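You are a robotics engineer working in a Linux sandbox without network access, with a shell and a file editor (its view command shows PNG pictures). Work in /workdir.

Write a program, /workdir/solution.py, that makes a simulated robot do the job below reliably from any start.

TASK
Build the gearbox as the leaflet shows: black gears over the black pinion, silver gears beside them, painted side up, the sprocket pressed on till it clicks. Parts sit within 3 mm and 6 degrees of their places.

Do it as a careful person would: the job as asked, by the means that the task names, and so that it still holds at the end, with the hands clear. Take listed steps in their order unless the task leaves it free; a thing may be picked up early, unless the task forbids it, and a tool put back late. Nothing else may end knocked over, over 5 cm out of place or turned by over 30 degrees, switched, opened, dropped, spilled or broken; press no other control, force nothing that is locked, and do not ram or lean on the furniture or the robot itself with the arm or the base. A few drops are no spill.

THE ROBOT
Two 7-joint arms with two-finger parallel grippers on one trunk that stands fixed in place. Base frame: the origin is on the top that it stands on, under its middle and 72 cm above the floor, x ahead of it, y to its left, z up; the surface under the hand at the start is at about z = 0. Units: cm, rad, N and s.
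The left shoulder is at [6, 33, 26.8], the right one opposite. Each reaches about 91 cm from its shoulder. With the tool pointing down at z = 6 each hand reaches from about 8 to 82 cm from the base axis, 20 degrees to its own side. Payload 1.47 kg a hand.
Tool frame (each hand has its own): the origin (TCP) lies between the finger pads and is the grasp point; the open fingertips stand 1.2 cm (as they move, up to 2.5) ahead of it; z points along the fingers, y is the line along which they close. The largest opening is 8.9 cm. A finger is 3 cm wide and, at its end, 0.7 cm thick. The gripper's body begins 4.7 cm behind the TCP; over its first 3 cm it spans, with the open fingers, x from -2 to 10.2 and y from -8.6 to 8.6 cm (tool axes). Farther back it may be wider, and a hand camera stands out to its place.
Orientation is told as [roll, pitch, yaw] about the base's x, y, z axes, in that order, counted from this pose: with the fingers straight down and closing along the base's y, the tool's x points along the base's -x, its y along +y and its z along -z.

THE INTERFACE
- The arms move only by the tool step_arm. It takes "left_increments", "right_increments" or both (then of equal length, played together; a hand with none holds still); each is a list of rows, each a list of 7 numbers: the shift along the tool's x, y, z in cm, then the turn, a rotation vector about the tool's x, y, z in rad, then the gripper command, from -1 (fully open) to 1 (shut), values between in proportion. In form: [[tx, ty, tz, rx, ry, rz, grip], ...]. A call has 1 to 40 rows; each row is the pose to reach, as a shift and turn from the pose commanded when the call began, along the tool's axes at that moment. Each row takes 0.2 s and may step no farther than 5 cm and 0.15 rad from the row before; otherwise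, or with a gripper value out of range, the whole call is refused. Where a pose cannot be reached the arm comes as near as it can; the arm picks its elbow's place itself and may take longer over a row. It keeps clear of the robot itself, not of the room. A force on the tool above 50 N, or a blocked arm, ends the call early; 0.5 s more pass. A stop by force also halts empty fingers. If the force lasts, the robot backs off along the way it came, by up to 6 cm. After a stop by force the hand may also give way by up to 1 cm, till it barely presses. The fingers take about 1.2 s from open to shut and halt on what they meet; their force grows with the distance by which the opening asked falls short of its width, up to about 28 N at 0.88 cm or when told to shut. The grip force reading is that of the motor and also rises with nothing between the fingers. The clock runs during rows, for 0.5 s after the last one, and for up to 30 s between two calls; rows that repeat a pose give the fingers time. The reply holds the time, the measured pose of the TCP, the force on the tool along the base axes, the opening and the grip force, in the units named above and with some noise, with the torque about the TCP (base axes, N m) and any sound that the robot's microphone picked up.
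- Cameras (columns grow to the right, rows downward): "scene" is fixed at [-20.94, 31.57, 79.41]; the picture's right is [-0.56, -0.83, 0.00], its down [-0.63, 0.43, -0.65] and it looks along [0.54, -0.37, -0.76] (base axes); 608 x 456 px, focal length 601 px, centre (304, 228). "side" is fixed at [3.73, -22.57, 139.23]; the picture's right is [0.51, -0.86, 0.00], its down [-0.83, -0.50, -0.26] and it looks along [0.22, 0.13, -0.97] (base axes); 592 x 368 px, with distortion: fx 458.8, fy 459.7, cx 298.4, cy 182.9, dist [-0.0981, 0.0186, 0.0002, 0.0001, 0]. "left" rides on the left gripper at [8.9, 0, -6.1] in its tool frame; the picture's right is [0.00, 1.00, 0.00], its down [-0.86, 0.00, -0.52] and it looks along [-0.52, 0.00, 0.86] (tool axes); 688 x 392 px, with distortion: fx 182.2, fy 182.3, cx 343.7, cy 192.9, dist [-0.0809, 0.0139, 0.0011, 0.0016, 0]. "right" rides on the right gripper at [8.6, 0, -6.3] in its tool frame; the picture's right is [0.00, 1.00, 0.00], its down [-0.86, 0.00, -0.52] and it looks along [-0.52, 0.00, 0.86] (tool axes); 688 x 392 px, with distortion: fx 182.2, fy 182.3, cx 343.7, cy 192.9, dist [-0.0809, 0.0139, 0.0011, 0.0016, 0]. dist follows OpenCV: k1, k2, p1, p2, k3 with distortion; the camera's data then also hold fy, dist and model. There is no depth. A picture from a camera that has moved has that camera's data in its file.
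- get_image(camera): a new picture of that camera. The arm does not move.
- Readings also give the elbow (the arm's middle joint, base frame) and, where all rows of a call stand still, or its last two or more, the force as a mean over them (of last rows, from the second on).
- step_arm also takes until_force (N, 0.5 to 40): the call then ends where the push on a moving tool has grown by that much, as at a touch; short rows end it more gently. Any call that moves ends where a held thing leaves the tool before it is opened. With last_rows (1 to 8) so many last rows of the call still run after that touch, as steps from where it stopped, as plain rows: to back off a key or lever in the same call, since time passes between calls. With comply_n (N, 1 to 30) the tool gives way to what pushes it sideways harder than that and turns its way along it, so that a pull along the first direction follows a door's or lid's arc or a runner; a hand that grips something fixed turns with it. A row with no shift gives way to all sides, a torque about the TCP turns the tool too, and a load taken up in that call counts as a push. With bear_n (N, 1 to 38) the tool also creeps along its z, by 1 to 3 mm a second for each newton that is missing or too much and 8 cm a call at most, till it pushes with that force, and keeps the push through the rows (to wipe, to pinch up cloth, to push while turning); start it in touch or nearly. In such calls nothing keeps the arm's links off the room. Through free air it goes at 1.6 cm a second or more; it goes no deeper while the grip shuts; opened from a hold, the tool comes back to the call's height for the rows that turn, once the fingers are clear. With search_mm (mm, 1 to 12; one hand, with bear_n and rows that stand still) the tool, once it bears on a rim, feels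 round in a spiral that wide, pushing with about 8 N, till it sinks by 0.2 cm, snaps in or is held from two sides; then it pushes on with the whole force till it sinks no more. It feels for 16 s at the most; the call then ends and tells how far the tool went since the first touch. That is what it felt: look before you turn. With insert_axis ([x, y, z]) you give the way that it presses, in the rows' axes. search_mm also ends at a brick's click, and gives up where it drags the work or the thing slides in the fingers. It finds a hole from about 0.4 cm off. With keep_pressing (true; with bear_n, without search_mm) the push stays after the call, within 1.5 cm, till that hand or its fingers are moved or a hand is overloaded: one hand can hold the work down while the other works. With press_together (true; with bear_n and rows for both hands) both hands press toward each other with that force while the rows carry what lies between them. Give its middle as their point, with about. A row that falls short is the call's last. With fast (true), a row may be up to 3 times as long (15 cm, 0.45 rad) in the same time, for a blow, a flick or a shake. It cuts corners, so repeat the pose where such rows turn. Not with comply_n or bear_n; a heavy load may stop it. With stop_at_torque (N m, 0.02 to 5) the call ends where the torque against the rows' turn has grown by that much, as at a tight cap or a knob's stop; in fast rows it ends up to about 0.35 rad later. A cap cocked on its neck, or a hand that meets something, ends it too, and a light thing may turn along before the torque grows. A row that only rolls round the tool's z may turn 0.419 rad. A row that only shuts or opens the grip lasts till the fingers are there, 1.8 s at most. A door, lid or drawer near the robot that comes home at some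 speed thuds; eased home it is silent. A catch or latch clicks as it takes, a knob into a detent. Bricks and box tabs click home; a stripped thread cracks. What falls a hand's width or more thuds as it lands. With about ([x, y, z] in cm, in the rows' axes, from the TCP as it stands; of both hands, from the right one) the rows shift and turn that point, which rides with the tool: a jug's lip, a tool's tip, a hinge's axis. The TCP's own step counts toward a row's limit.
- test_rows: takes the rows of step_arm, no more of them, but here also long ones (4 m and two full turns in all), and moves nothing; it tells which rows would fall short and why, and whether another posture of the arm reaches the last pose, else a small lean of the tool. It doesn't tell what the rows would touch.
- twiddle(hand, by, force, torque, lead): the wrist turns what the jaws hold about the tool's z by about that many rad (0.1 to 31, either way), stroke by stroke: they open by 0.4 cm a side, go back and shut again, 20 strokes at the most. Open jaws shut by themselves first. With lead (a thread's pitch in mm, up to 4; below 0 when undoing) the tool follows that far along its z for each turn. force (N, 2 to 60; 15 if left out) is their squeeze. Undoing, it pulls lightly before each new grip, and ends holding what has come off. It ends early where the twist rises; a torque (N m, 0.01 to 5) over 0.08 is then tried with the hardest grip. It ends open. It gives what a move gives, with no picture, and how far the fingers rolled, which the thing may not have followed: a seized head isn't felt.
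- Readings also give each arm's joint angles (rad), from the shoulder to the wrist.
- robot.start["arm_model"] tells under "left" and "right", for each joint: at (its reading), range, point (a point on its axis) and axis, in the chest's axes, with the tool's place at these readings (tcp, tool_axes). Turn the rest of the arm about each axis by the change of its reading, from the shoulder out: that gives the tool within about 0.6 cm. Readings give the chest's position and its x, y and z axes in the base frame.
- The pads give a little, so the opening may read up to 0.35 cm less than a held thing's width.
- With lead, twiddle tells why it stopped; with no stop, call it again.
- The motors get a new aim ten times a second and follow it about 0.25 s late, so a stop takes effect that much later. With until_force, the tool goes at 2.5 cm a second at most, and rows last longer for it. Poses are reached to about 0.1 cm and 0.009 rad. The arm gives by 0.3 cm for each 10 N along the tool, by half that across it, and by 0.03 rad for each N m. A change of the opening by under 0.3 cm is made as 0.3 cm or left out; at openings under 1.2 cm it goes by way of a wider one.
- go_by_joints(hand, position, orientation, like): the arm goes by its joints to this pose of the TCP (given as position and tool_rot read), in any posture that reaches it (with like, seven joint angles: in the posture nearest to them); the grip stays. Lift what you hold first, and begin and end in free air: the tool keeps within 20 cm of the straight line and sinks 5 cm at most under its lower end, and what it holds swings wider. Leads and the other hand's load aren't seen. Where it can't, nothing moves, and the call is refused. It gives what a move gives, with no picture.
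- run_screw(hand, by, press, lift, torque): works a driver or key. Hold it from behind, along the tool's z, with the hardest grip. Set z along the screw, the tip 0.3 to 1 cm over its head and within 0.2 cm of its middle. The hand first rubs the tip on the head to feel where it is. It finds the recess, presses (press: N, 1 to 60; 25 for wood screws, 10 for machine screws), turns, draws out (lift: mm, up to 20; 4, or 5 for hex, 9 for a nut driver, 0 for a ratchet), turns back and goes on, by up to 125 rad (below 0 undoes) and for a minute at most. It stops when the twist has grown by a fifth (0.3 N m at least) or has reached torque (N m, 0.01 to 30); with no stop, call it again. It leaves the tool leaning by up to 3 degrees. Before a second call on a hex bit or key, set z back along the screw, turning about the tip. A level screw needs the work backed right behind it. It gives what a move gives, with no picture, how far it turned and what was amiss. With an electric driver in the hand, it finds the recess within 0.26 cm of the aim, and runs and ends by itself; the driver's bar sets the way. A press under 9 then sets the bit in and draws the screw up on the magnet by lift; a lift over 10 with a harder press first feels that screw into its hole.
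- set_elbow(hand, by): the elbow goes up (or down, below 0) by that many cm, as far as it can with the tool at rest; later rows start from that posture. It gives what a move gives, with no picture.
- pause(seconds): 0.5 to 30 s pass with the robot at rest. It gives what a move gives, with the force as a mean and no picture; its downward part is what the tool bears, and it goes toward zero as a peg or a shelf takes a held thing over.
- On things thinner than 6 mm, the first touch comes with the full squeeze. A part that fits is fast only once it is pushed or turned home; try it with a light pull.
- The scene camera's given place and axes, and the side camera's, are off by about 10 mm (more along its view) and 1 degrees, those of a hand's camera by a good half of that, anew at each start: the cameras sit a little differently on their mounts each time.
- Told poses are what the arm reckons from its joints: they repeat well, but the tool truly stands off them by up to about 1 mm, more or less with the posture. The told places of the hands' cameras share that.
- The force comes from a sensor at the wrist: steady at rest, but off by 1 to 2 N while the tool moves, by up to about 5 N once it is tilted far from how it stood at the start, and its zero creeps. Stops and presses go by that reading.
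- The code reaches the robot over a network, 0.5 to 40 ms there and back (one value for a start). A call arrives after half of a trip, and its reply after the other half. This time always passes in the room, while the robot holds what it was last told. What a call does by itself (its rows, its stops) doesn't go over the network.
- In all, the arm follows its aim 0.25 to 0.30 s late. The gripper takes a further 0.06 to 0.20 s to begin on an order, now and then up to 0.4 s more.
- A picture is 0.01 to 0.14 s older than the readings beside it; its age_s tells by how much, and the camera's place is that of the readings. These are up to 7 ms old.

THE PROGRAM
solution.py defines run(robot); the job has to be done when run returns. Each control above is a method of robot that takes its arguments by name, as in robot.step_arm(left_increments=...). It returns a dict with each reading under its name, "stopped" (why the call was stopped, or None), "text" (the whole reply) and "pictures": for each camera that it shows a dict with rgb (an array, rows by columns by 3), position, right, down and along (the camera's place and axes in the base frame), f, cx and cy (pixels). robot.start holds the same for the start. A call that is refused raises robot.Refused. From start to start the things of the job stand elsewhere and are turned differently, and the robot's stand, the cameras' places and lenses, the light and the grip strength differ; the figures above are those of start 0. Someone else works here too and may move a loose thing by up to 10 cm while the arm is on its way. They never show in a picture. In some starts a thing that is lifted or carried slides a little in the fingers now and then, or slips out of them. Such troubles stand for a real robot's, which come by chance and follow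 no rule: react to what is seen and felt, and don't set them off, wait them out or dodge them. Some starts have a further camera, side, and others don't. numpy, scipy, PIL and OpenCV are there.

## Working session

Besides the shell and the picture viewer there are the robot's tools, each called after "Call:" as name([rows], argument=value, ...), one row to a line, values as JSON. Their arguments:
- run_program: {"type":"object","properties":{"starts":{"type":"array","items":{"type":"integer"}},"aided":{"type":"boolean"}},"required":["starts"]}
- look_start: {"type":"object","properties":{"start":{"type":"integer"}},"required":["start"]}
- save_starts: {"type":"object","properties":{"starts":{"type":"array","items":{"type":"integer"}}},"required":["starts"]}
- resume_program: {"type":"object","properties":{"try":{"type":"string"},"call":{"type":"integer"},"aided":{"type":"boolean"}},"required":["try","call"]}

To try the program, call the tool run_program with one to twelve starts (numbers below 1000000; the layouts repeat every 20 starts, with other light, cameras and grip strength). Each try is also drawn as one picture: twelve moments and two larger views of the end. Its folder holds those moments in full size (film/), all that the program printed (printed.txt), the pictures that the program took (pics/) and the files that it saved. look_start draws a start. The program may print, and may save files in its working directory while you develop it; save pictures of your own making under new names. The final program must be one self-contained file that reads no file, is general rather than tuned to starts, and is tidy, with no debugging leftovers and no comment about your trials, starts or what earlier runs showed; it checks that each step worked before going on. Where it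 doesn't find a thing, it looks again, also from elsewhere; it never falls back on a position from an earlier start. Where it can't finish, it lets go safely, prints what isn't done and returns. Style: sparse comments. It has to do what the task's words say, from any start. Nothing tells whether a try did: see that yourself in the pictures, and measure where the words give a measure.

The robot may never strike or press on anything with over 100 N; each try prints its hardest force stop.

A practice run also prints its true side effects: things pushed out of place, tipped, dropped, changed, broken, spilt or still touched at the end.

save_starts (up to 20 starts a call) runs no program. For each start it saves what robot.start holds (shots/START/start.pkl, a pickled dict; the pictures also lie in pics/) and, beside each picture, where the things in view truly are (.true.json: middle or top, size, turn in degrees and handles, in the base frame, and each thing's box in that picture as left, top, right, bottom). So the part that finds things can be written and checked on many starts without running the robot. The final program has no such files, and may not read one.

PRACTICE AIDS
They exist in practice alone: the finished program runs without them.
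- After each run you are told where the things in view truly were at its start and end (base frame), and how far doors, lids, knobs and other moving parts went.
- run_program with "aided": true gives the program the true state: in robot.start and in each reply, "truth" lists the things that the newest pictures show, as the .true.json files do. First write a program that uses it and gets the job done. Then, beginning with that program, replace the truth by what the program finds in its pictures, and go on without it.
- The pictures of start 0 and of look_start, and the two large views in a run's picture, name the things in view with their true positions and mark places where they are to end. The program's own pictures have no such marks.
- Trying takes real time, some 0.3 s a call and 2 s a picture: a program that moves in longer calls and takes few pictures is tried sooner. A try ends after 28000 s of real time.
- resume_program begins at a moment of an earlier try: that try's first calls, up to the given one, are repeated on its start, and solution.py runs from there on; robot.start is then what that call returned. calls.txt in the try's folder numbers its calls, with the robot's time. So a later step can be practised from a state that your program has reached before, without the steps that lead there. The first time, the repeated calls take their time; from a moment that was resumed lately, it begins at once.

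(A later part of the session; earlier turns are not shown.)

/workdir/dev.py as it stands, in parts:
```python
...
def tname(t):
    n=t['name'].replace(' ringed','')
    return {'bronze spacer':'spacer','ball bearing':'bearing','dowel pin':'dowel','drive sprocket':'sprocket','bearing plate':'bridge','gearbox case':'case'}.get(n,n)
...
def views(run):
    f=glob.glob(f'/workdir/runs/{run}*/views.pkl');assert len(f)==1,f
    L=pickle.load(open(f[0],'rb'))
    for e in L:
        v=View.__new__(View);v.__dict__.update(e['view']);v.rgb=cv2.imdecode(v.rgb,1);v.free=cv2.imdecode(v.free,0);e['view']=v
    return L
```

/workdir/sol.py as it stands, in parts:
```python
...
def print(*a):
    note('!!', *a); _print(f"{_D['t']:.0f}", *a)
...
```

```bash
cd /workdir && cat tmp/t3.out | cut -c1-230; cat > tmp/dw.py <<'EOF'
from dev import *
import re
for run in sys.argv[1:]:
    L=views(run); print('=====',run)
    for l in open(glob.glob(f'runs/{run}*/notes.txt')[0]):
        w=l.split(); i=int(w[1][1:]) if len(w)>1 and w[1][0]=='v' else -1
        if i<0 or L[i]['step'] not in (11,12): continue
        if w[2] in ('press','case','test','text','RESET','odd'): continue
        extra=''
        if w[2] in('grasp','last','held','grip'):
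            extra=[(t['centre'],t.get('tilt')) for t in L[i]['truth'] if tname(t)=='dowel' and t['centre'][2]<10.5 and not (abs(t['centre'][2]-3)<0.05 and t.get('tilt')<3) or tname(t)=='dowel' and t['centre'][2]>12]
        if w[2]=='grip': continue
        print(l.strip()[:170],extra)
EOF
./py tmp/dw.py 032_start88 032_start60
```

```text
20 19 32 bad [] odd [('bearing', [20.4, -25.5, 1.4], 50, 0.71)] hints []
21 19 21 bad [] odd [] hints []
22 19 32 bad [] odd [('bearing', [20.0, -31.1, 1.3], 38, 0.78)] hints []
23 19 27 bad [] odd [] hints []
25 19 22 bad [] odd [] hints []
26 19 23 bad [] odd [] hints []
28 18 258 bad [] odd [] hints [('bearing', [33.9, -50.5, 1.5], 0.42), ('bearing', [28.8, -56.5, 1.7], 0.29), ('bearing', [46.5, -50.9, 1.5], 0.25)]
29 19 23 bad [] odd [] hints []
30 19 33 bad [] odd [('bearing', [20.2, -29.3, 1.3], 49, 0.65)] hints []
32 19 24 bad [] odd [] hints []
33 18 34 bad [] odd [('red silver gear', [18.7, 28.8, 1.6], 11, 0.8)] hints [('bearing', [44.0, -29.4, 3.2], 0.18), ('bearing', [59.2, -40.9, 1.8], 0.16)]
34 19 46 bad [] odd [('spacer', [53.1, -2.4, 0.9], 89, 0.72), ('bearing', [20.4, -27.5, 1.4], 49, 0.63)] hints []
35 18 49 bad [] odd [('spacer', [52.9, -3.3, 1.0], 86, 0.68)] hints [('bearing', [41.4, -31.8, 2.9], 0.28)]
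36 19 47 bad [] odd [('yellow black gear', [20.2, 14.6, 1.5], 53, 0.85)] hints []
37 19 21 bad [] odd [] hints []
38 19 19 bad [] odd [] hints []
39 19 18 bad [] odd [] hints []
===== 032_start88
247 v42 last look [0.02 -0.05 0.00] 0.75 0.71 []
253 v43 held [0.02 -0.00 3.77] fit [0.00 -0.06 -0.01] 0.48 []
257 v43 SABOTAGE [18.84 -12.87 11.09] 
259 v43 !! dowel: it slipped out of the fingers 
269 v46 grasp dowel [18.88 -17.06 3.00] 0.00 left 2.45 [18.88 -17.06 5.68] [51.69 -1.32 5.68 2.63 0.00 0.00 0.00] True [([19.1, -13.5, 3.1], 89)]
297 v47 last look [0.01 -0.12 0.00] 0.80 0.73 [([19.1, -13.5, 3.1], 89)]
302 v48 held [-0.01 -0.00 3.78] fit [0.00 -0.03 -0.06] 0.48 [([19.1, -13.5, 3.1], 89)]
308 v49 held [-0.01 -0.00 3.78] fit [0.00 0.03 -0.23] 0.77 [([19.1, -13.5, 3.1], 89), ([23.3, 11.3, 16.0], 1)]
312 v49 thread [0.00 0.00] [0.06 -0.01] [0.03 -0.09] 9.27 True [0.00 -1.40 -0.30] 
342 v49 pressed 0.89 0.05 [0.02 0.07 0.08] 
344 v49 grasp dowel [19.10 -13.62 3.07] 81.28 left 33.07 [19.16 -14.11 5.30] [48.91 -1.30 5.30 2.98 0.00 0.00 0.00] False [([19.1, -13.5, 3.1], 89), ([23.3, 11.3, 16.0], 1)]
352 v50 last look [-0.02 0.11 0.00] 0.74 0.66 [([19.1, -13.5, 3.1], 89)]
357 v51 held [-1.69 0.00 2.39] fit [-0.00 0.31 -0.22] 0.46 [([19.1, -13.5, 3.1], 90)]
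361 v51 set down [36.99 17.29 4.24] [90.00 -1.11] tilt 82.50 drop 0.00 5.14 
408 v54 grasp dowel [36.96 17.79 1.80] 86.72 right 30.91 [37.02 16.04 4.43] [58.03 1.01 4.43 2.54 -0.00 0.79 -0.00] False [([37.0, 17.9, 1.9], 90)]
420 v55 last look [-0.11 -0.01 0.00] 0.64 0.66 [([37.0, 17.9, 1.9], 90)]
424 v55 !! dowel: the fingers did not close on it as they should 
437 v58 grasp dowel [36.96 18.23 1.92] 77.79 right 23.41 [37.19 18.99 4.32] [60.63 1.03 4.32 2.89 0.00 -0.17 0.00] False [([37.1, 18.2, 1.9], 90)]
465 v59 last look [0.13 0.23 0.00] 0.57 0.36 [([37.1, 18.2, 1.9], 90)]
470 v60 held [-1.38 -0.00 2.90] fit [0.00 0.25 0.06] 0.42 [([37.0, 18.3, 1.9], 90)]
474 v60 set down [26.34 32.65 4.27] [315.00 58.00] tilt 9.76 drop 0.00 -5.18 
509 v63 grasp dowel [24.29 34.68 2.01] 83.39 left 24.75 [25.03 33.94 4.50] [19.05 0.05 4.50 2.31 0.00 -0.45 -0.00] False [([24.2, 34.8, 1.9], 90)]
536 v64 last look [0.17 -0.22 0.00] 0.73 0.56 [([24.2, 34.8, 1.9], 90)]
541 v64 !! dowel: the fingers did not close on it as they should 
553 v67 grasp dowel [24.24 34.81 1.95] 82.23 left 25.75 [24.86 34.07 4.49] [18.89 0.06 4.49 2.21 0.00 -0.40 -0.00] False [([24.2, 34.9, 1.9], 90)]
580 v68 last look [0.06 -0.07 0.00] 0.73 0.54 [([24.2, 34.9, 1.9], 90)]
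585 v68 !! dowel: the fingers did not close on it as they should 
682 v90 grasp dowel [24.31 35.09 1.96] 87.19 left 28.77 [24.89 34.01 4.51] [18.92 0.05 4.51 2.01 -0.00 -0.56 0.00] False [([24.3, 35.2, 1.9], 90)]
690 v91 last look [0.13 -0.20 0.00] 0.78 0.69 [([24.3, 35.2, 1.9], 90)]
695 v91 !! dowel: the fingers did not close on it as they should 
707 v94 grasp dowel [24.34 35.25 1.87] 83.19 left 29.18 [24.90 34.10 4.50] [18.93 0.06 4.50 1.96 0.00 -0.45 -0.00] False [([24.3, 35.3, 1.9], 90)]
730 v95 last look [0.06 -0.08 0.00] 0.79 0.66 [([24.3, 35.3, 1.9], 90)]
735 v95 !! dowel: the fingers did not close on it as they should 
746 v98 grasp dowel [24.14 35.32 1.84] 81.74 left 29.58 [24.88 33.73 4.43] [18.90 0.04 4.43 5.11 -0.00 0.79 0.00] False [([24.1, 35.4, 1.9], 90)]
767 v99 last look [0.12 -0.00 0.00] 0.70 0.67 [([24.1, 35.4, 1.9], 90)]
773 v99 !! dowel: the fingers did not close on it as they should 
786 v102 grasp dowel [23.73 35.42 1.94] 81.49 left 26.63 [24.76 34.75 4.51] [18.84 0.09 4.51 2.47 0.00 -0.56 -0.00] False [([23.7, 35.5, 1.9], 90)]
807 v103 last look [0.25 -0.22 0.00] 0.65 0.53 [([23.7, 35.5, 1.9], 90)]
812 v103 !! dowel: the fingers did not close on it as they should 
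877 v125 grasp dowel [23.64 35.40 1.91] 87.07 right 30.68 [25.05 34.36 4.32] [70.00 1.30 4.32 1.93 0.00 0.91 0.00] False [([23.6, 35.5, 1.9], 90)]
919 v126 last look [-0.10 0.01 0.00] 0.62 0.61 [([23.6, 35.5, 1.9], 90)]
925 v127 held [-0.17 -0.00 3.75] fit [-0.00 0.06 0.03] 0.35 [([23.6, 35.4, 1.9], 90)]
929 v127 set down [36.70 20.00 4.51] [0.00 -35.04] tilt 0.00 drop 0.04 -11.84 
1019 v149 grasp dowel [38.85 19.88 2.60] 0.00 right 1.95 [38.85 19.88 5.28] [62.25 1.01 5.28 2.06 0.00 0.00 0.00] True [([38.9, 20.0, 2.6], 0)]
1060 v150 last look [-0.05 0.12 0.00] 0.67 0.83 [([38.9, 20.0, 2.6], 0)]
1065 v151 held [-0.05 -0.00 3.73] fit [0.00 0.00 0.17] 0.64 [([38.8, 19.9, 2.6], 2)]
1070 v151 SABOTAGE [38.76 20.02 10.67] 
1072 v151 !! dowel: it slipped out of the fingers 
1105 v154 grasp dowel [38.65 19.82 2.60] 0.00 left 2.30 [38.65 19.82 5.28] [35.21 -0.38 5.28 0.91 0.00 0.00 0.00] True [([38.8, 19.9, 2.6], 0)]
1114 v155 last look [0.04 -0.06 0.00] 0.72 0.62 [([38.8, 19.9, 2.6], 0)]
1120 v156 held [0.05 -0.00 3.78] fit [0.00 -0.04 0.06] 0.59 [([38.8, 19.9, 2.6], 1)]
1126 v157 held [0.05 -0.00 3.78] fit [-0.00 0.06 -0.20] 0.55 [([23.5, -5.1, 16.0], 1)]
1130 v157 thread [0.00 0.00] [0.01 -0.06] [0.02 -0.06] 9.21 True [0.40 -0.50 0.30] 
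1161 v157 pressed 0.84 -0.03 [0.00 0.04 0.02] 
1162 v157 grasp shift drum [38.96 -2.57 6.80] 0.00 left 0.84 [38.96 -2.57 10.16] [48.49 -0.82 10.16 2.39 0.00 0.00 0.00] True [([23.5, -5.1, 16.0], 1)]
===== 032_start60
236 v42 last look [0.04 -0.11 0.00] 0.79 0.81 []
242 v43 held [-0.02 0.00 3.78] fit [0.00 -0.10 -0.10] 0.61 []
246 v43 SABOTAGE [23.89 -22.96 14.07] 
249 v43 !! dowel: it slipped out of the fingers 
290 v46 grasp dowel [23.86 -27.01 3.00] 0.00 left 5.13 [23.86 -27.01 5.68] [62.61 -1.28 5.68 2.85 0.00 0.00 0.00] True [([24.4, -23.4, 3.1], 89)]
302 v47 last look [0.09 -0.05 0.00] 0.80 0.80 [([24.4, -23.4, 3.1], 89)]
307 v48 held [-0.07 -0.00 3.73] fit [0.00 -0.05 -0.07] 0.61 [([24.4, -23.4, 3.1], 89)]
313 v49 held [-0.07 -0.00 3.73] fit [0.00 -0.14 -0.11] 0.53 [([24.4, -23.4, 3.1], 89), ([28.5, 1.2, 16.0], 1)]
317 v49 thread [0.00 0.00] [0.02 -0.05] [0.05 -0.07] 9.31 True [0.50 0.00 0.20] 
346 v49 pressed 0.68 0.00 [0.01 -0.00 0.04] 
353 v49 grasp dowel [24.32 -23.48 3.04] 83.84 right 28.20 [25.25 -24.27 5.71] [21.14 0.43 5.71 4.28 -0.00 -0.56 -0.00] False [([24.4, -23.4, 3.1], 89), ([28.5, 1.2, 16.0], 1)]
361 v50 last look [0.01 0.00 0.00] 0.62 0.49 [([24.4, -23.4, 3.1], 89)]
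366 v51 held [-0.48 0.00 3.59] fit [-0.00 -0.13 0.01] 0.40 [([24.4, -23.4, 3.1], 90)]
370 v51 set down [25.37 20.36 4.45] [225.00 44.43] tilt 7.50 drop 0.00 -8.83 
427 v54 grasp dowel [27.75 22.59 1.93] 79.79 left 25.91 [28.44 23.01 4.32] [24.56 -0.42 4.32 4.10 -0.00 -0.17 0.00] False [([27.8, 22.6, 1.9], 90)]
436 v55 last look [0.24 -0.01 0.00] 0.76 0.65 [([27.8, 22.6, 1.9], 90)]
441 v56 held [-1.41 -0.00 2.86] fit [0.00 0.15 0.25] 0.37 [([27.8, 22.5, 1.9], 90)]
445 v56 set down [25.67 20.67 4.29] [225.00 58.00] tilt 11.71 drop 0.00 -7.18 
473 v59 grasp dowel [27.70 22.71 1.93] 80.77 left 28.59 [28.29 23.25 4.44] [24.33 -0.41 4.44 4.29 -0.00 -0.31 -0.00] False [([27.7, 22.7, 1.9], 90)]
501 v60 last look [0.19 0.03 0.00] 0.72 0.55 [([27.7, 22.7, 1.9], 90)]
506 v60 !! dowel: the fingers did not close on it as they should 
517 v63 grasp dowel [27.63 22.50 1.96] 81.64 left 26.14 [28.45 23.00 4.49] [24.57 -0.42 4.49 4.10 0.00 -0.40 0.00] False [([27.6, 22.5, 1.9], 90)]
544 v64 last look [0.05 -0.30 0.00] 0.14 0.21 [([31.1, 16.9, 1.9], 90)]
544 v64 !! dowel: it is no longer where it was 
555 v67 grasp dowel [31.17 16.90 1.93] 85.30 left 28.99 [32.20 17.57 4.51] [30.41 -0.53 4.51 4.25 0.00 -0.56 -0.00] False [([31.1, 16.9, 1.9], 90)]
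582 v68 last look [0.16 0.04 0.00] 0.57 0.71 [([31.1, 16.9, 1.9], 90)]
587 v68 !! dowel: the fingers did not close on it as they should 
651 v90 grasp dowel [30.84 16.97 1.87] 85.81 right 31.04 [32.06 17.10 4.51] [56.47 1.09 4.51 4.13 -0.00 -0.56 0.00] False [([30.9, 17.0, 1.9], 90)]
691 v91 last look [-0.00 0.05 0.00] 0.55 0.55 [([30.9, 17.0, 1.9], 90)]
696 v92 held [-0.54 0.00 3.49] fit [0.00 0.00 0.07] 0.41 [([30.9, 17.0, 1.9], 90)]
700 v92 set down [41.00 13.71 4.41] [270.00 46.51] tilt 7.50 drop 0.07 -10.27 
786 v114 grasp dowel [40.86 15.75 2.60] 0.00 right 1.14 [40.86 15.75 5.28] [59.93 0.95 5.28 2.26 0.00 0.00 0.00] True [([40.9, 15.8, 2.6], 0)]
826 v115 last look [-0.06 0.05 0.00] 0.71 0.76 [([40.9, 15.8, 2.6], 0)]
832 v116 held [0.03 -0.00 3.78] fit [-0.00 0.01 0.07] 0.56 [([40.9, 15.8, 2.6], 2)]
836 v116 SABOTAGE [40.82 15.84 15.71] 
839 v116 !! dowel: it slipped out of the fingers 
848 v119 grasp dowel [41.01 15.98 1.97] 80.95 right 26.42 [41.76 16.27 4.44] [60.88 0.94 4.44 3.71 -0.00 -0.31 0.00] False [([41.1, 16.0, 1.9], 90)]
869 v120 last look [0.26 0.09 0.00] 0.68 0.54 [([41.1, 16.0, 1.9], 90)]
874 v121 held [-0.96 -0.00 3.05] fit [0.00 -0.00 0.09] 0.31 [([41.1, 16.0, 1.9], 90)]
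878 v121 set down [45.00 15.89 4.25] [270.00 55.46] tilt 7.50 drop 0.18 -8.18 
926 v124 grasp dowel [40.37 20.65 1.99] 82.92 left 30.20 [40.95 21.69 4.49] [36.73 -0.31 4.49 4.51 -0.00 -0.40 0.00] False [([40.5, 20.6, 1.9], 90)]
935 v125 last look [0.43 0.24 0.00] 0.63 0.50 [([40.5, 20.6, 1.9], 90)]
940 v125 !! dowel: the fingers did not close on it as they should 
952 v128 grasp dowel [40.58 20.49 1.92] 80.66 left 31.89 [40.81 20.93 4.10] [36.84 -0.33 4.10 1.43 0.00 0.00 0.00] False [([40.6, 20.5, 1.9], 90)]
971 v129 last look [-0.08 -0.13 0.00] 0.68 0.60 [([40.6, 20.5, 1.9], 90)]
976 v130 held [1.57 -0.00 2.30] fit [-0.00 0.01 0.12] 0.32 [([40.6, 20.5, 1.9], 90)]
980 v130 set down [36.56 22.43 4.15] [135.00 2.07] tilt 82.50 drop 0.02 1.70 
1005 v133 grasp dowel [36.89 22.08 1.90] 86.80 left 29.86 [37.63 21.33 4.50] [33.71 -0.35 4.50 2.70 0.00 -0.45 -0.00] False [([36.9, 22.2, 1.9], 90)]
1028 v134 last look [0.05 -0.15 0.00] 0.65 0.53 [([36.9, 22.2, 1.9], 90)]
1031 v134 !! dowel: the fingers met something beside it 
1062 v137 grasp dowel [36.88 22.08 1.87] 86.38 right 34.97 [38.16 20.77 4.32] [62.65 1.03 4.32 1.83 0.00 0.91 0.00] False [([36.9, 22.2, 1.9], 90)]
1075 v138 last look [-0.11 -0.01 0.00] 0.48 0.58 [([36.9, 22.2, 1.9], 90)]
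1082 v138 !! dowel: the fingers did not close on it as they should 
1156 v160 grasp dowel [36.90 22.13 1.88] 86.86 right 33.27 [38.06 20.92 4.32] [62.73 1.03 4.32 1.84 -0.00 0.91 -0.00] False [([36.9, 22.2, 1.9], 90)]
1199 v161 last look [-0.08 0.01 0.00] 0.55 0.58 [([36.9, 22.2, 1.9], 90)]
1204 v162 held [-1.66 -0.00 2.03] fit [0.00 0.03 -0.05] 0.27 [([36.8, 22.1, 2.0], 90)]
1208 v162 set down [35.37 -29.99 4.51] [180.00 -33.45] tilt 172.50 drop 0.00 -7.82 
1296 v184 grasp dowel [33.01 -30.16 2.60] 0.00 right 1.30 [33.01 -30.16 5.28] [27.16 0.10 5.28 1.94 0.00 0.00 0.00] True [([33.2, -30.1, 2.6], 0)]
1334 v185 last look [0.04 0.08 0.00] 0.78 0.76 [([33.2, -30.1, 2.6], 0)]
1339 v186 held [0.01 -0.00 3.78] fit [-0.00 0.01 0.08] 0.73 [([33.1, -30.1, 2.6], 2)]
1344 v187 held [0.01 -0.00 3.78] fit [-0.00 -0.02 -0.03] 0.75 [([28.4, -15.2, 16.1], 1)]
1348 v187 thread [0.00 0.00] [0.05 -0.00] [0.05 -0.00] 9.19 True [0.10 -0.70 0.50] 
1377 v187 pressed 0.81 -0.05 [-0.06 0.01 0.01] 
1378 v187 grasp shift drum [43.90 -12.54 6.80] 0.00 right 0.75 [43.90 -12.54 10.16] [43.07 0.49 10.16 2.33 0.00 0.00 0.00] True [([28.4, -15.2, 16.1], 1)]
```

```bash
cd /workdir; wc -l src/*; cat src/a_*.py src/b_*.py src/c_*.py src/d_*.py
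```

```text
   42 src/a_head.py
  142 src/b_view.py
  106 src/c_shapes.py
  178 src/d_match.py
  266 src/e_find.py
  207 src/f_arm.py
  178 src/g_grasp.py
  487 src/h_job.py
 1606 total
"""Builds the gearbox: survey with both hand cameras, then fetch, measure, seat and check each part."""
from contextlib import suppress

import cv2
import numpy as np
from scipy import ndimage
from scipy.optimize import least_squares
from scipy.spatial.transform import Rotation

HANDS = ("left", "right")
UP = np.array([0.0, 0.0, 1.0])
TOOL_DOWN = np.diag([-1.0, 1.0, -1.0])


class Trouble(Exception):
    """A step did not work."""


def turn(vector):
    return Rotation.from_rotvec(vector).as_matrix()


def turn_vector(matrix):
    return Rotation.from_matrix(matrix).as_rotvec()


def unit(v):
    return v / np.maximum(np.linalg.norm(v, axis=-1, keepdims=True), 1e-9)


def wrap(angle):
    return (angle + np.pi) % (2 * np.pi) - np.pi


def heading(angle):
    return np.stack([np.cos(angle), np.sin(angle), 0 * angle], -1)


def finger_reach(opening):
    """How far the fingertips stand ahead of the TCP."""
    return np.sqrt(5.5 ** 2 - (opening / 2 - 0.9) ** 2) - 3.0


# ---------------------------------------------------------------- pictures

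class View:
    """A picture of a hand camera, with the pose of camera and tool."""

    def __init__(self, picture, mount, opening):
        self.rgb = picture["rgb"]
        self.focal = np.array([picture["f"], picture.get("fy", picture["f"])])
        self.centre = np.array([picture["cx"], picture["cy"]])
        self.dist = np.array(picture.get("dist", np.zeros(5)), float)
        self.opening = opening
        origin, axes = camera_pose(picture)
        self.told_tool = axes @ mount.told_axes.T
        self.tcp = origin - self.told_tool @ mount.told_origin
        self.set_mount(mount)

    def set_mount(self, mount):
        self.tool_axes = mount.true_tool(self.tcp, self.told_tool)
        self.origin = self.tcp + self.tool_axes @ mount.origin
        self.axes = self.tool_axes @ mount.axes
        self.free = np.ones(self.rgb.shape[:2], np.uint8)
        for side in (-1, 1):
            inner, tip = self.opening / 2 - 0.05, finger_reach(self.opening) + 0.1
            corners = [(x * w, side * y, z) for x in (-1, 1) for w, y, z in (
                (1.1, inner, tip), (1.1, inner + 0.8, tip), (1.6, inner, -1.5), (1.6, inner + 1.5, 0.3),
                (1.9, inner + 2.6, -1.8), (2.2, inner + 4.0, -4.7), (1.6, inner, -4.7))]
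            outline = self.project(self.tcp + np.array(corners) @ self.tool_axes.T)
            cv2.fillConvexPoly(self.free, cv2.convexHull(np.int32(outline)), 0)
        self.free[int(0.8 * len(self.free)):] = 0

    def project(self, points):
        q = (points - self.origin) @ self.axes
        depth = np.maximum(q[..., 2], 1e-3)
        x, y = q[..., 0] / depth, q[..., 1] / depth
        k1, k2, p1, p2 = self.dist[:4]
        r2 = np.minimum(x * x + y * y, 9.0)
        gain = 1 + r2 * (k1 + k2 * r2)
        u = x * gain + 2 * p1 * x * y + p2 * (r2 + 2 * x * x)
        v = y * gain + 2 * p2 * x * y + p1 * (r2 + 2 * y * y)
        return np.clip(np.stack([u, v], -1) * self.focal + self.centre, -3000, 3000)

    def sights(self, pixels):
        """Unit rays in the camera's own axes."""
        matrix = np.array([[self.focal[0], 0, self.centre[0]], [0, self.focal[1], self.centre[1]], [0, 0, 1]])
        flat = cv2.undistortPointsIter(np.float64(pixels).reshape(-1, 1, 2), matrix, self.dist, None, None,
                                       (3, 30, 1e-6)).reshape(-1, 2)
        return unit(np.c_[flat, np.ones(len(flat))])

    def sample(self, image, points):
        """Values of image where the points (rows x columns x 3) appear, and which of them can be seen."""
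        at = np.float32(self.project(points))
        seen = cv2.remap(self.free, at, None, cv2.INTER_NEAREST) > 0
        return cv2.remap(image, at, None, cv2.INTER_LINEAR, borderMode=cv2.BORDER_REPLICATE), seen


def camera_pose(picture):
    u, _, v = np.linalg.svd(np.array([picture["right"], picture["down"], picture["along"]], float).T)
    return np.array(picture["position"], float), u @ v


class Mount:
    """Where a camera sits on its tool, and how the tool droops from the pose that its arm tells."""

    def __init__(self, picture, tcp, axes, base):
        origin, camera = camera_pose(picture)
        self.told_origin, self.told_axes, self.base = axes.T @ (origin - tcp), axes.T @ camera, base
        self.adjust(np.zeros(8))

    def adjust(self, change):
        self.origin, self.axes = self.told_origin + change[:3], turn(change[3:6]) @ self.told_axes
        self.droop = change[6:]

    def true_tool(self, tcp, axes):
        out = unit((tcp - self.base) * [1, 1, 0])
        return turn(self.droop[0] * np.cross(UP, out) + self.droop[1] * out) @ axes


def plan_grid(low, high, per_cm, z=0.0):
    """Points of a level plane; rows run along x, columns along y."""
    x, y = np.meshgrid(np.arange(low[0], high[0], 1 / per_cm), np.arange(low[1], high[1], 1 / per_cm), indexing="ij")
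    return np.stack([x, y, np.full_like(x, z)], -1)


def match_features(views):
    """Pairs of rays to the same spot of the table, as (view, view, ray, ray) arrays."""
    sift, found = cv2.SIFT_create(1500, contrastThreshold=0.008), []
    for view in views:
        grid = plan_grid(view.tcp[:2] - 24, view.tcp[:2] + 24, 10, 0.7)
        grey, seen = view.sample(cv2.cvtColor(view.rgb, cv2.COLOR_RGB2GRAY), grid)
        keys, descriptors = sift.detectAndCompute(grey, cv2.erode(np.uint8(seen), np.ones((9, 9))))
        spots = grid[0, 0] + np.array([(k.pt[1] - 0.25, k.pt[0] - 0.25, 0) for k in keys]) / 10
        found.append((spots, descriptors, unit((spots - view.origin) @ view.axes)))
    pairs = []
    for i, (spots_a, descriptors_a, rays_a) in enumerate(found):
        for j, (spots_b, descriptors_b, rays_b) in enumerate(found[:i]):
            near = np.uint8(np.linalg.norm(spots_a[:, None] - spots_b, axis=2) < 5)
            for best in cv2.BFMatcher().knnMatch(descriptors_a, descriptors_b, k=2, mask=near):
                if len(best) == 2 and best[0].distance < 0.7 * best[1].distance:
                    pairs.append((i, j, rays_a[best[0].queryIdx], rays_b[best[0].trainIdx]))
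    if len(pairs) < 60:
        raise Trouble("too little is seen to calibrate a hand camera")
    return [np.array(column) for column in zip(*pairs)]


def calibrate(mount, views):
    """Corrects the mount so that the views agree and the table lies at z = 0."""
    first, second, rays_a, rays_b = match_features(views)
    tcps, tools = np.array([v.tcp for v in views]), np.array([v.told_tool for v in views])

    def geometry(change):
        mount.adjust(change)
        true = mount.true_tool(tcps, tools)
        origins, axes = tcps + true @ mount.origin, true @ mount.axes
        a, b = np.einsum("nij,nj->ni", axes[first], rays_a), np.einsum("nij,nj->ni", axes[second], rays_b)
        base = origins[second] - origins[first]
        across_a, across_b, normal = np.cross(base, a), np.cross(base, b), np.cross(a, b)
        miss = views[0].focal[0] * (across_a * b).sum(1) / np.sqrt((across_a ** 2 + across_b ** 2).sum(1))
        height = origins[first, 2] + a[:, 2] * (across_b * normal).sum(1) / ((normal ** 2).sum(1) + 1e-9)
        return miss, height

    change, sizes = np.zeros(8), [1] * 3 + [0.03] * 5
    first_free = np.array([1, 1, 0, 1, 1, 1, 0, 0])
    for scale in (4, 1.5, 0.5):
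        change = least_squares(lambda c: np.r_[geometry(c * first_free)[0], c * (1 - first_free)], change,
                               loss="cauchy", f_scale=scale, x_scale=sizes).x
    miss, height = geometry(change)
    levels = np.arange(-3, 5, 0.05)
    votes = np.exp(-0.5 * ((height[abs(miss) < 1, None] - levels) / 0.15) ** 2).sum(0)
    peaks = levels[(votes == ndimage.maximum_filter1d(votes, 21)) & (votes > 0.2 * votes.max())]
    table = (abs(miss) < 1) & (abs(height - peaks[0]) < 0.4)

    def errors(c):
        miss, height = geometry(c)
        return np.r_[miss, 4 * height[table]]

    change[2] += peaks[0]
    change = least_squares(errors, change, loss="cauchy", f_scale=0.5, x_scale=sizes).x
    mount.adjust(change)
    for view in views:
        view.set_mount(mount)


# ---------------------------------------------------------------- shapes of the parts

COLOURS = {
    "ground": (174, 152, 115), "steel": (166, 163, 155), "steel side": (125, 113, 95), "teeth": (85, 80, 70),
    "end": (188, 186, 177), "black": (72, 71, 67), "black side": (40, 36, 30), "hole": (55, 50, 44),
    "through": (66, 58, 45), "red": (191, 72, 67), "seal": (196, 100, 88), "yellow": (232, 194, 84),
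    "blue": (75, 110, 195), "green": (84, 163, 101), "bronze": (212, 158, 92), "bronze side": (109, 76, 36),
    "inside": (110, 90, 66), "race": (195, 183, 176), "drum side": (87, 76, 60), "cast": (205, 202, 190),
    "cast side": (123, 120, 107), "floor": (170, 168, 156), "bore": (60, 58, 55),
    "tips": (118, 107, 88)}
LABELS = {name: i for i, name in enumerate(COLOURS)}
PALETTE = np.float32(list(COLOURS.values()))
CIRCLE = heading(np.linspace(0, 2 * np.pi, 28, endpoint=False)) * 1.004


def ring(radius, z, x=0.0, y=0.0):
    return CIRCLE * radius + (x, y, z)


class Shape:
    """Stacked cylinders and holes about the z axis of a part; its origin is the middle of its foot."""

    def __init__(self, solids, holes=(), rim=0.5):
        self.rim = rim
        self.solids = [self.prism(*solid) for solid in solids]
        self.holes = [self.prism(*hole) for hole in holes]
        self.points = np.concatenate([np.r_[low, high] for low, high, _, _ in self.solids])
        self.height = self.points[:, 2].max()
        self.radius = np.hypot(*self.points[:, :2].T).max()

    @staticmethod
    def prism(circles, z0, z1, side, face):
        circles = [(circles,)] if np.isscalar(circles) else circles
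        low, high = (np.concatenate([ring(c[0], z, *c[1:]) for c in circles]) for z in (z0, z1))
        return low, high, LABELS[side], LABELS[face]

    def outlines(self, view, pose):
        """(convex polygon in the picture, label) from back to front."""
        place, axes = pose
        eye = (view.origin - place) @ axes
        prisms = sorted(self.solids, key=lambda s: -abs((s[0][0, 2] + s[1][0, 2]) / 2 - eye[2])) + self.holes
        pixels = np.float32(view.project(place + np.concatenate([np.r_[p[0], p[1]] for p in prisms]) @ axes.T))
        drawn, at = [], 0
        for i, (low, high, side, face) in enumerate(prisms):
            far, near = pixels[at:at + len(low)], pixels[at + len(low):at + 2 * len(low)]
            at += 2 * len(low)
            if eye[2] < low[0, 2]:
                far, near = near, far
            end_seen = not low[0, 2] < eye[2] < high[0, 2]
            if i < len(self.solids):
                if abs(axes[2, 2]) < (0.35 if self.height < 2 else 0.7):
                    side, face = face, side  # the light comes from above
                drawn.append((cv2.convexHull(np.r_[far, near]), side))
                if end_seen:
                    drawn.append((cv2.convexHull(near), face))
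            elif end_seen:
                drawn.append((cv2.convexHull(near), side))
                area, both = cv2.intersectConvexConvex(cv2.convexHull(near), cv2.convexHull(far))
                if area > 0:
                    drawn.append((both, face))
        return drawn


def gear_shape(paint, body, width):
    face, side = ("black", "black side") if body == "black" else ("steel", "teeth")
    return Shape([(width / 2 + 0.05, 0.0, 1.05, side, face), (min(1.57, width / 2 - 0.08), 1.05, 1.06, paint, paint),
                  (1.12, 1.05, 1.4, side, face)], [(0.77, 0.0, 1.4, "hole", "through")])


GEAR_WIDTHS = {("red", "silver"): 5.6, ("yellow", "black"): 3.1, ("yellow", "silver"): 4.9, ("blue", "black"): 3.7,
               ("blue", "silver"): 4.3, ("green", "black"): 4.5, ("green", "silver"): 3.5}
# Places along the case's axis, from the plain shaft's bore.
PINION_AT, DRUM_AT, POSTS_AT = 4.2, -5.0, (8.2, -8.2)
LUGS = [(7.5, -6.39), (-7.5, -6.43), (11.0, -3.08), (-11.0, -3.5), (11.0, 3.5), (-11.0, 3.1), (8.1, 6.21), (-6.1, 6.2)]

SHAPES = {f"{paint} {body} gear": gear_shape(paint, body, width) for (paint, body), width in GEAR_WIDTHS.items()}
SHAPES["spacer"] = Shape([(1.1, 0, 0.7, "bronze side", "bronze")], [(0.78, 0, 0.7, "bronze side", "inside")])
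SHAPES["bearing"] = Shape([(1.6, 0.02, 0.88, "steel side", "race"), (1.38, 0.01, 0.02, "seal", "seal"),
                           (1.38, 0.88, 0.89, "seal", "seal"), (0.97, 0, 0.01, "race", "race"),
                           (0.97, 0.89, 0.9, "race", "race")], [(0.74, 0, 0.9, "hole", "through")])
SHAPES["sprocket"] = Shape([(2.85, 0.2, 0.4, "tips", "tips"), (2.4, 0.1, 0.6, "black", "black"),
                            (1.3, 0.6, 1.1, "black side", "black")],
                           [(0.62, 0, 1.1, "bore", "through")])
SHAPES["dowel"] = Shape([(0.4, 0, 2.2, "steel side", "end")], rim=0.35)
SHAPES["pinion shaft"] = Shape([(0.55, 0, 1.7, "steel side", "end"), (1.25, 1.7, 2.9, "black side", "black"),
                                (1.05, 2.9, 3.3, "red", "red"), (0.7, 3.3, 9.4, "steel side", "end")])
SHAPES["plain shaft"] = Shape([(0.55, 0, 1.6, "steel side", "end"), (1.05, 1.6, 2.0, "steel side", "steel"),
                               (0.7, 2.0, 9.4, "steel side", "steel"), (0.55, 9.4, 10.8, "steel side", "end")])
SHAPES["shift drum"] = Shape([(0.55, 0, 1.7, "steel side", "end"), (1.6, 1.7, 7.8, "drum side", "steel"),
                              (0.6, 7.8, 9.8, "steel side", "end")])
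SHAPES["bridge"] = Shape(
    [([(0.85, 8.2), (2.0, 4.2), (2.0, 0), (0.85, -8.2)], 0, 0.5, "cast side", "floor")]
    + [([(r, x)], 0.5, 0.9, "cast side", "cast")
       for r, x in ((0.9, 8.2), (2.07, 4.2), (2.07, 0), (1.1, -5), (0.9, -8.2))],
    [([(1.63, x)], 0.35, 0.9, "cast side", "floor") for x in (4.2, 0)]
    + [([(1.16, x)], 0, 0.35, "cast side", "through") for x in (4.2, 0)]
    + [([(r, x)], 0, 0.9, "hole", "through") for r, x in ((0.45, 8.2), (0.7, -5), (0.45, -8.2))])
LUG_PRISMS = [([(r, *lug)], z, z, colour, colour) for lug in LUGS
              for r, z, colour in ((0.72, 2.52, "cast"), (0.27, 2.55, "bore"))]
SHAPES["lugs"] = Shape(LUG_PRISMS, rim=0.0)
SHAPES["case"] = Shape(
    [([(0.25, 0.96 * x, 0.93 * y) for x, y in LUGS], 0, 2.5, "cast side", "cast"),
     ([(0.1, 0.93 * x, 0.88 * y) for x, y in LUGS], 2.51, 2.51, "floor", "floor")] + LUG_PRISMS
    + [([(r, x)], z, z, colour, colour) for x in (PINION_AT, 0, DRUM_AT)
       for r, z, colour in ((1.65, 2.65, "cast"), (0.6, 2.7, "bore"))])

# ---------------------------------------------------------------- matching shapes to pictures

# Brightness counts for less than hue, as metal may glare or go dark.
TONES = np.float32([[0.15, 1, 0.5], [0.15, -1, 0.5], [0.15, 0, -1]])


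def wood_gain(views):
    """Channel gains that give the board its usual colour."""
    pixels = []
    for view in views:
        colours, seen = view.sample(view.rgb, plan_grid(view.tcp[:2] - 15, view.tcp[:2] + 15, 2, 1.5))
        pixels.append(colours[seen] + 1.0)
    pixels = np.concatenate(pixels)
    blueness = pixels[:, 2] / pixels[:, 1]
    return np.float32(PALETTE[0] / np.median(pixels[blueness < np.quantile(blueness, 0.45)], 0))


def detail(image, weights, width):
    """An image less its local mean."""
    mean = cv2.GaussianBlur(image * weights[..., None], (0, 0), width)
    return image - mean / (cv2.GaussianBlur(weights, (0, 0), width)[..., None] + 1e-6)


def likeness(picture, drawing, weights):
    """For each place of a drawing in a picture, how alike they are (1 at best)."""
    drawing = drawing * weights[..., None]
    energy = cv2.matchTemplate((picture ** 2).sum(2), weights, cv2.TM_CCORR)
    return 2 * cv2.matchTemplate(picture, drawing, cv2.TM_CCORR) / (energy + (drawing ** 2).sum() + 1)


class Patch:
    """The piece of a view round a shape's pose, where drawings of the shape are compared with it."""

    def __init__(self, view, shape, pose, slack):
        self.view, self.shape = view, shape
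        corners = view.project(pose[0] + shape.points @ pose[1].T)
        self.scale = view.focal[0] / max((pose[0] - view.origin) @ view.axes[:, 2], 5.0)
        self.pad = int(self.scale * (slack + 0.6)) + 2
        size = np.array(view.free.shape[::-1])
        self.low = np.clip(np.int32(corners.min(0)) - self.pad, 0, size)
        self.high = np.clip(np.int32(corners.max(0)) + self.pad + 1, 0, size)
        window = np.s_[self.low[1]:self.high[1], self.low[0]:self.high[0]]
        self.colours = view.rgb[window] * view.gain
        self.free = np.float32(view.free[window])
        self.usable = self.free.sum() > 60 and min(self.free.shape) > 8

    def labels(self, pose, fine):
        image = np.zeros(fine * np.array(self.free.shape), np.uint8)
        for polygon, label in self.shape.outlines(self.view, pose):
            corners = ((polygon.reshape(-1, 2) - self.low + 0.5) * fine - 0.5) * 16
            cv2.fillConvexPoly(image, np.int32(corners.round()), label, cv2.LINE_8, 4)
        return image

    def shrink(self, image, blur):
        return cv2.GaussianBlur(cv2.resize(image, self.free.shape[::-1], interpolation=cv2.INTER_AREA), (0, 0), blur)

    def draw(self, labels, palette, blur=0.7):
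        return self.shrink(np.take(palette, labels, axis=0), blur)

    def region(self, labels):
        """Weights: the shape and a rim round it, as far as the fingers leave them in sight."""
        inside = np.uint8(cv2.resize(np.uint8(labels > 0) * 255, self.free.shape[::-1],
                                     interpolation=cv2.INTER_AREA) < 128)
        return self.free * (cv2.distanceTransform(inside, cv2.DIST_L2, 3) <= self.shape.rim * self.scale)

    def detail(self, image, weights):
        return detail(image, weights, max(2.5, 0.9 * self.scale))

    def likeness(self, pose):
        """The likeness for each shift of the drawing by up to pad pixels."""
        labels = self.labels(pose, 2)
        weights = self.region(labels)
        if weights.sum() < 20:
            return None
        bare = self.shrink(np.float32(labels == 0), 0.7)
        around = self.free * (bare > 0.99) + 1e-3
        ground = self.colours - detail(self.colours, around, max(2.5, 1.2 * self.scale))
        drawing = self.draw(labels, PALETTE) + bare[..., None] * (ground - PALETTE[0])
        drawing = self.detail(drawing @ TONES, np.ones_like(weights))
        picture = self.detail(self.colours @ TONES, self.free) * self.free[..., None]
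        picture = cv2.copyMakeBorder(picture, *[self.pad] * 4, cv2.BORDER_CONSTANT)
        rows, columns = np.nonzero(weights)
        r0, r1, c0, c1 = rows.min(), rows.max() + 1, columns.min(), columns.max() + 1
        return likeness(picture[r0:r1 + 2 * self.pad, c0:c1 + 2 * self.pad], drawing[r0:r1, c0:c1],
                        weights[r0:r1, c0:c1])

    def linearise(self, pose, nudged, blur):
        """Normal equations for the nudges, with the colours fitted anew; also the share explained."""
        labels = self.labels(pose, 4)
        weights = self.region(labels)
        inside = weights > 0
        if inside.sum() < 20:
            return None
        used = np.flatnonzero(np.bincount(labels.ravel()))
        covers = np.stack([self.shrink(np.float32(labels == k), np.hypot(blur, 0.6)) for k in used], -1)
        picture = cv2.GaussianBlur(self.colours, (0, 0), blur) @ TONES
        expected = PALETTE[used] @ TONES
        basis = covers[inside]
        palette = np.zeros_like(PALETTE)
        palette[used] = expected + np.linalg.solve(basis.T @ basis + 0.5 * np.eye(len(used)),
                                                   basis.T @ (picture[inside] - basis @ expected))
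        drawing = np.float32(covers @ palette[used])
        error = self.detail(picture - drawing, weights)[inside]
        size = (error ** 2).sum(1)
        noise = np.median(size) + 4
        trust = np.repeat(1 / (1 + size / (4 * noise)), 3) / noise
        slopes = np.stack([self.detail(self.draw(self.labels(other, 4), palette, np.hypot(blur, 0.6)) - drawing,
                                       weights)[inside].ravel() for other in nudged] or [0 * trust], 1)
        explained = 1 - size.sum() / ((self.detail(picture, weights)[inside] ** 2).sum() + 4 * len(size))
        return slopes.T @ (slopes * trust[:, None]), slopes.T @ (trust * error.ravel()), explained


def clarity(view, shape, pose):
    """How well a view shows a shape: from above, and a disc also from before its face."""
    sight = unit(view.origin - pose[0] - pose[1][:, 2] * shape.height / 2)
    facing = sight @ pose[1][:, 2] * (1 if pose[1][2, 2] > 0 else -1)
    return max(sight[2], 0.05) * (max(facing, -0.5 * facing, 0.1) if shape.height < 2 else 1)


def best_views(views, shape, pose, count):
    """The views that show a shape best."""
    ranked, middle = [], pose[0] + pose[1][:, 2] * shape.height / 2
    for view in views:
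        column, row = np.int32(view.project(middle))
        if 8 <= row < view.free.shape[0] and 8 <= column < view.free.shape[1] - 8 and view.free[row, column]:
            ranked.append((np.linalg.norm(middle - view.origin) / clarity(view, shape, pose), view))
    return [view for _, view in sorted(ranked, key=lambda pair: pair[0])[:count]]


def scan(shape, views, pose, shifts):
    """How alike the views are to the shape at each shift (n x 3) of a pose."""
    middle = pose[0] + pose[1] @ shape.points.mean(0)
    total, weight = np.zeros(len(shifts)), 1e-9
    for view in views:
        patch = Patch(view, shape, pose, 1.2 * np.linalg.norm(shifts, axis=1).max())
        alike = patch.likeness(pose) if patch.usable else None
        if alike is not None:
            moved = view.project(middle + shifts) - view.project(middle) + patch.pad
            share = clarity(view, shape, pose) ** 2
            total += share * ndimage.map_coordinates(alike, moved.T[::-1], order=1)
            weight += share
    return total / weight


def lattice(*axes):
    return np.stack(np.meshgrid(*axes, indexing="ij"), -1).reshape(-1, len(axes)).astype(float)


def span(half, step):
    return np.arange(-half, half + 1e-6, step)


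def refine(shape, views, pose, shifts=(), turns=(), blurs=(1.5, 1.0, 0.6, 0.5, 0.5)):
    """Adjusts a pose along the given directions and about the given axes; returns it with the share explained."""
    patches = [patch for patch in (Patch(view, shape, pose, 0.6) for view in views) if patch.usable]
    middle = shape.points.mean(0)
    lever = max(shape.radius, shape.height / 2)
    moves = np.array([np.r_[0.05 * unit(np.array(d, float)), 0, 0, 0] for d in shifts]
                     + [np.r_[0, 0, 0, 0.06 / lever * unit(np.array(a, float))] for a in turns]).reshape(-1, 6)

    def moved(change):
        axes = turn(change[3:]) @ pose[1]
        return pose[0] + change[:3] + (pose[1] - axes) @ middle, axes

    terms = []
    for i, blur in enumerate(blurs):
        sign = (-1) ** i
        terms = [patch.linearise(pose, [moved(sign * move) for move in moves], blur) for patch in patches]
        terms = [term for term in terms if term is not None]
        if not terms:
            return pose, 0.0
        if len(moves):
            step = np.linalg.solve(sum(t[0] for t in terms) + 0.05 * np.eye(len(moves)), sum(t[1] for t in terms))
            step *= 1.3 / max(1.0, abs(step).max() / 5)
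            pose = moved(sign * step @ moves)
    return pose, float(np.mean([t[2] for t in terms]))
```

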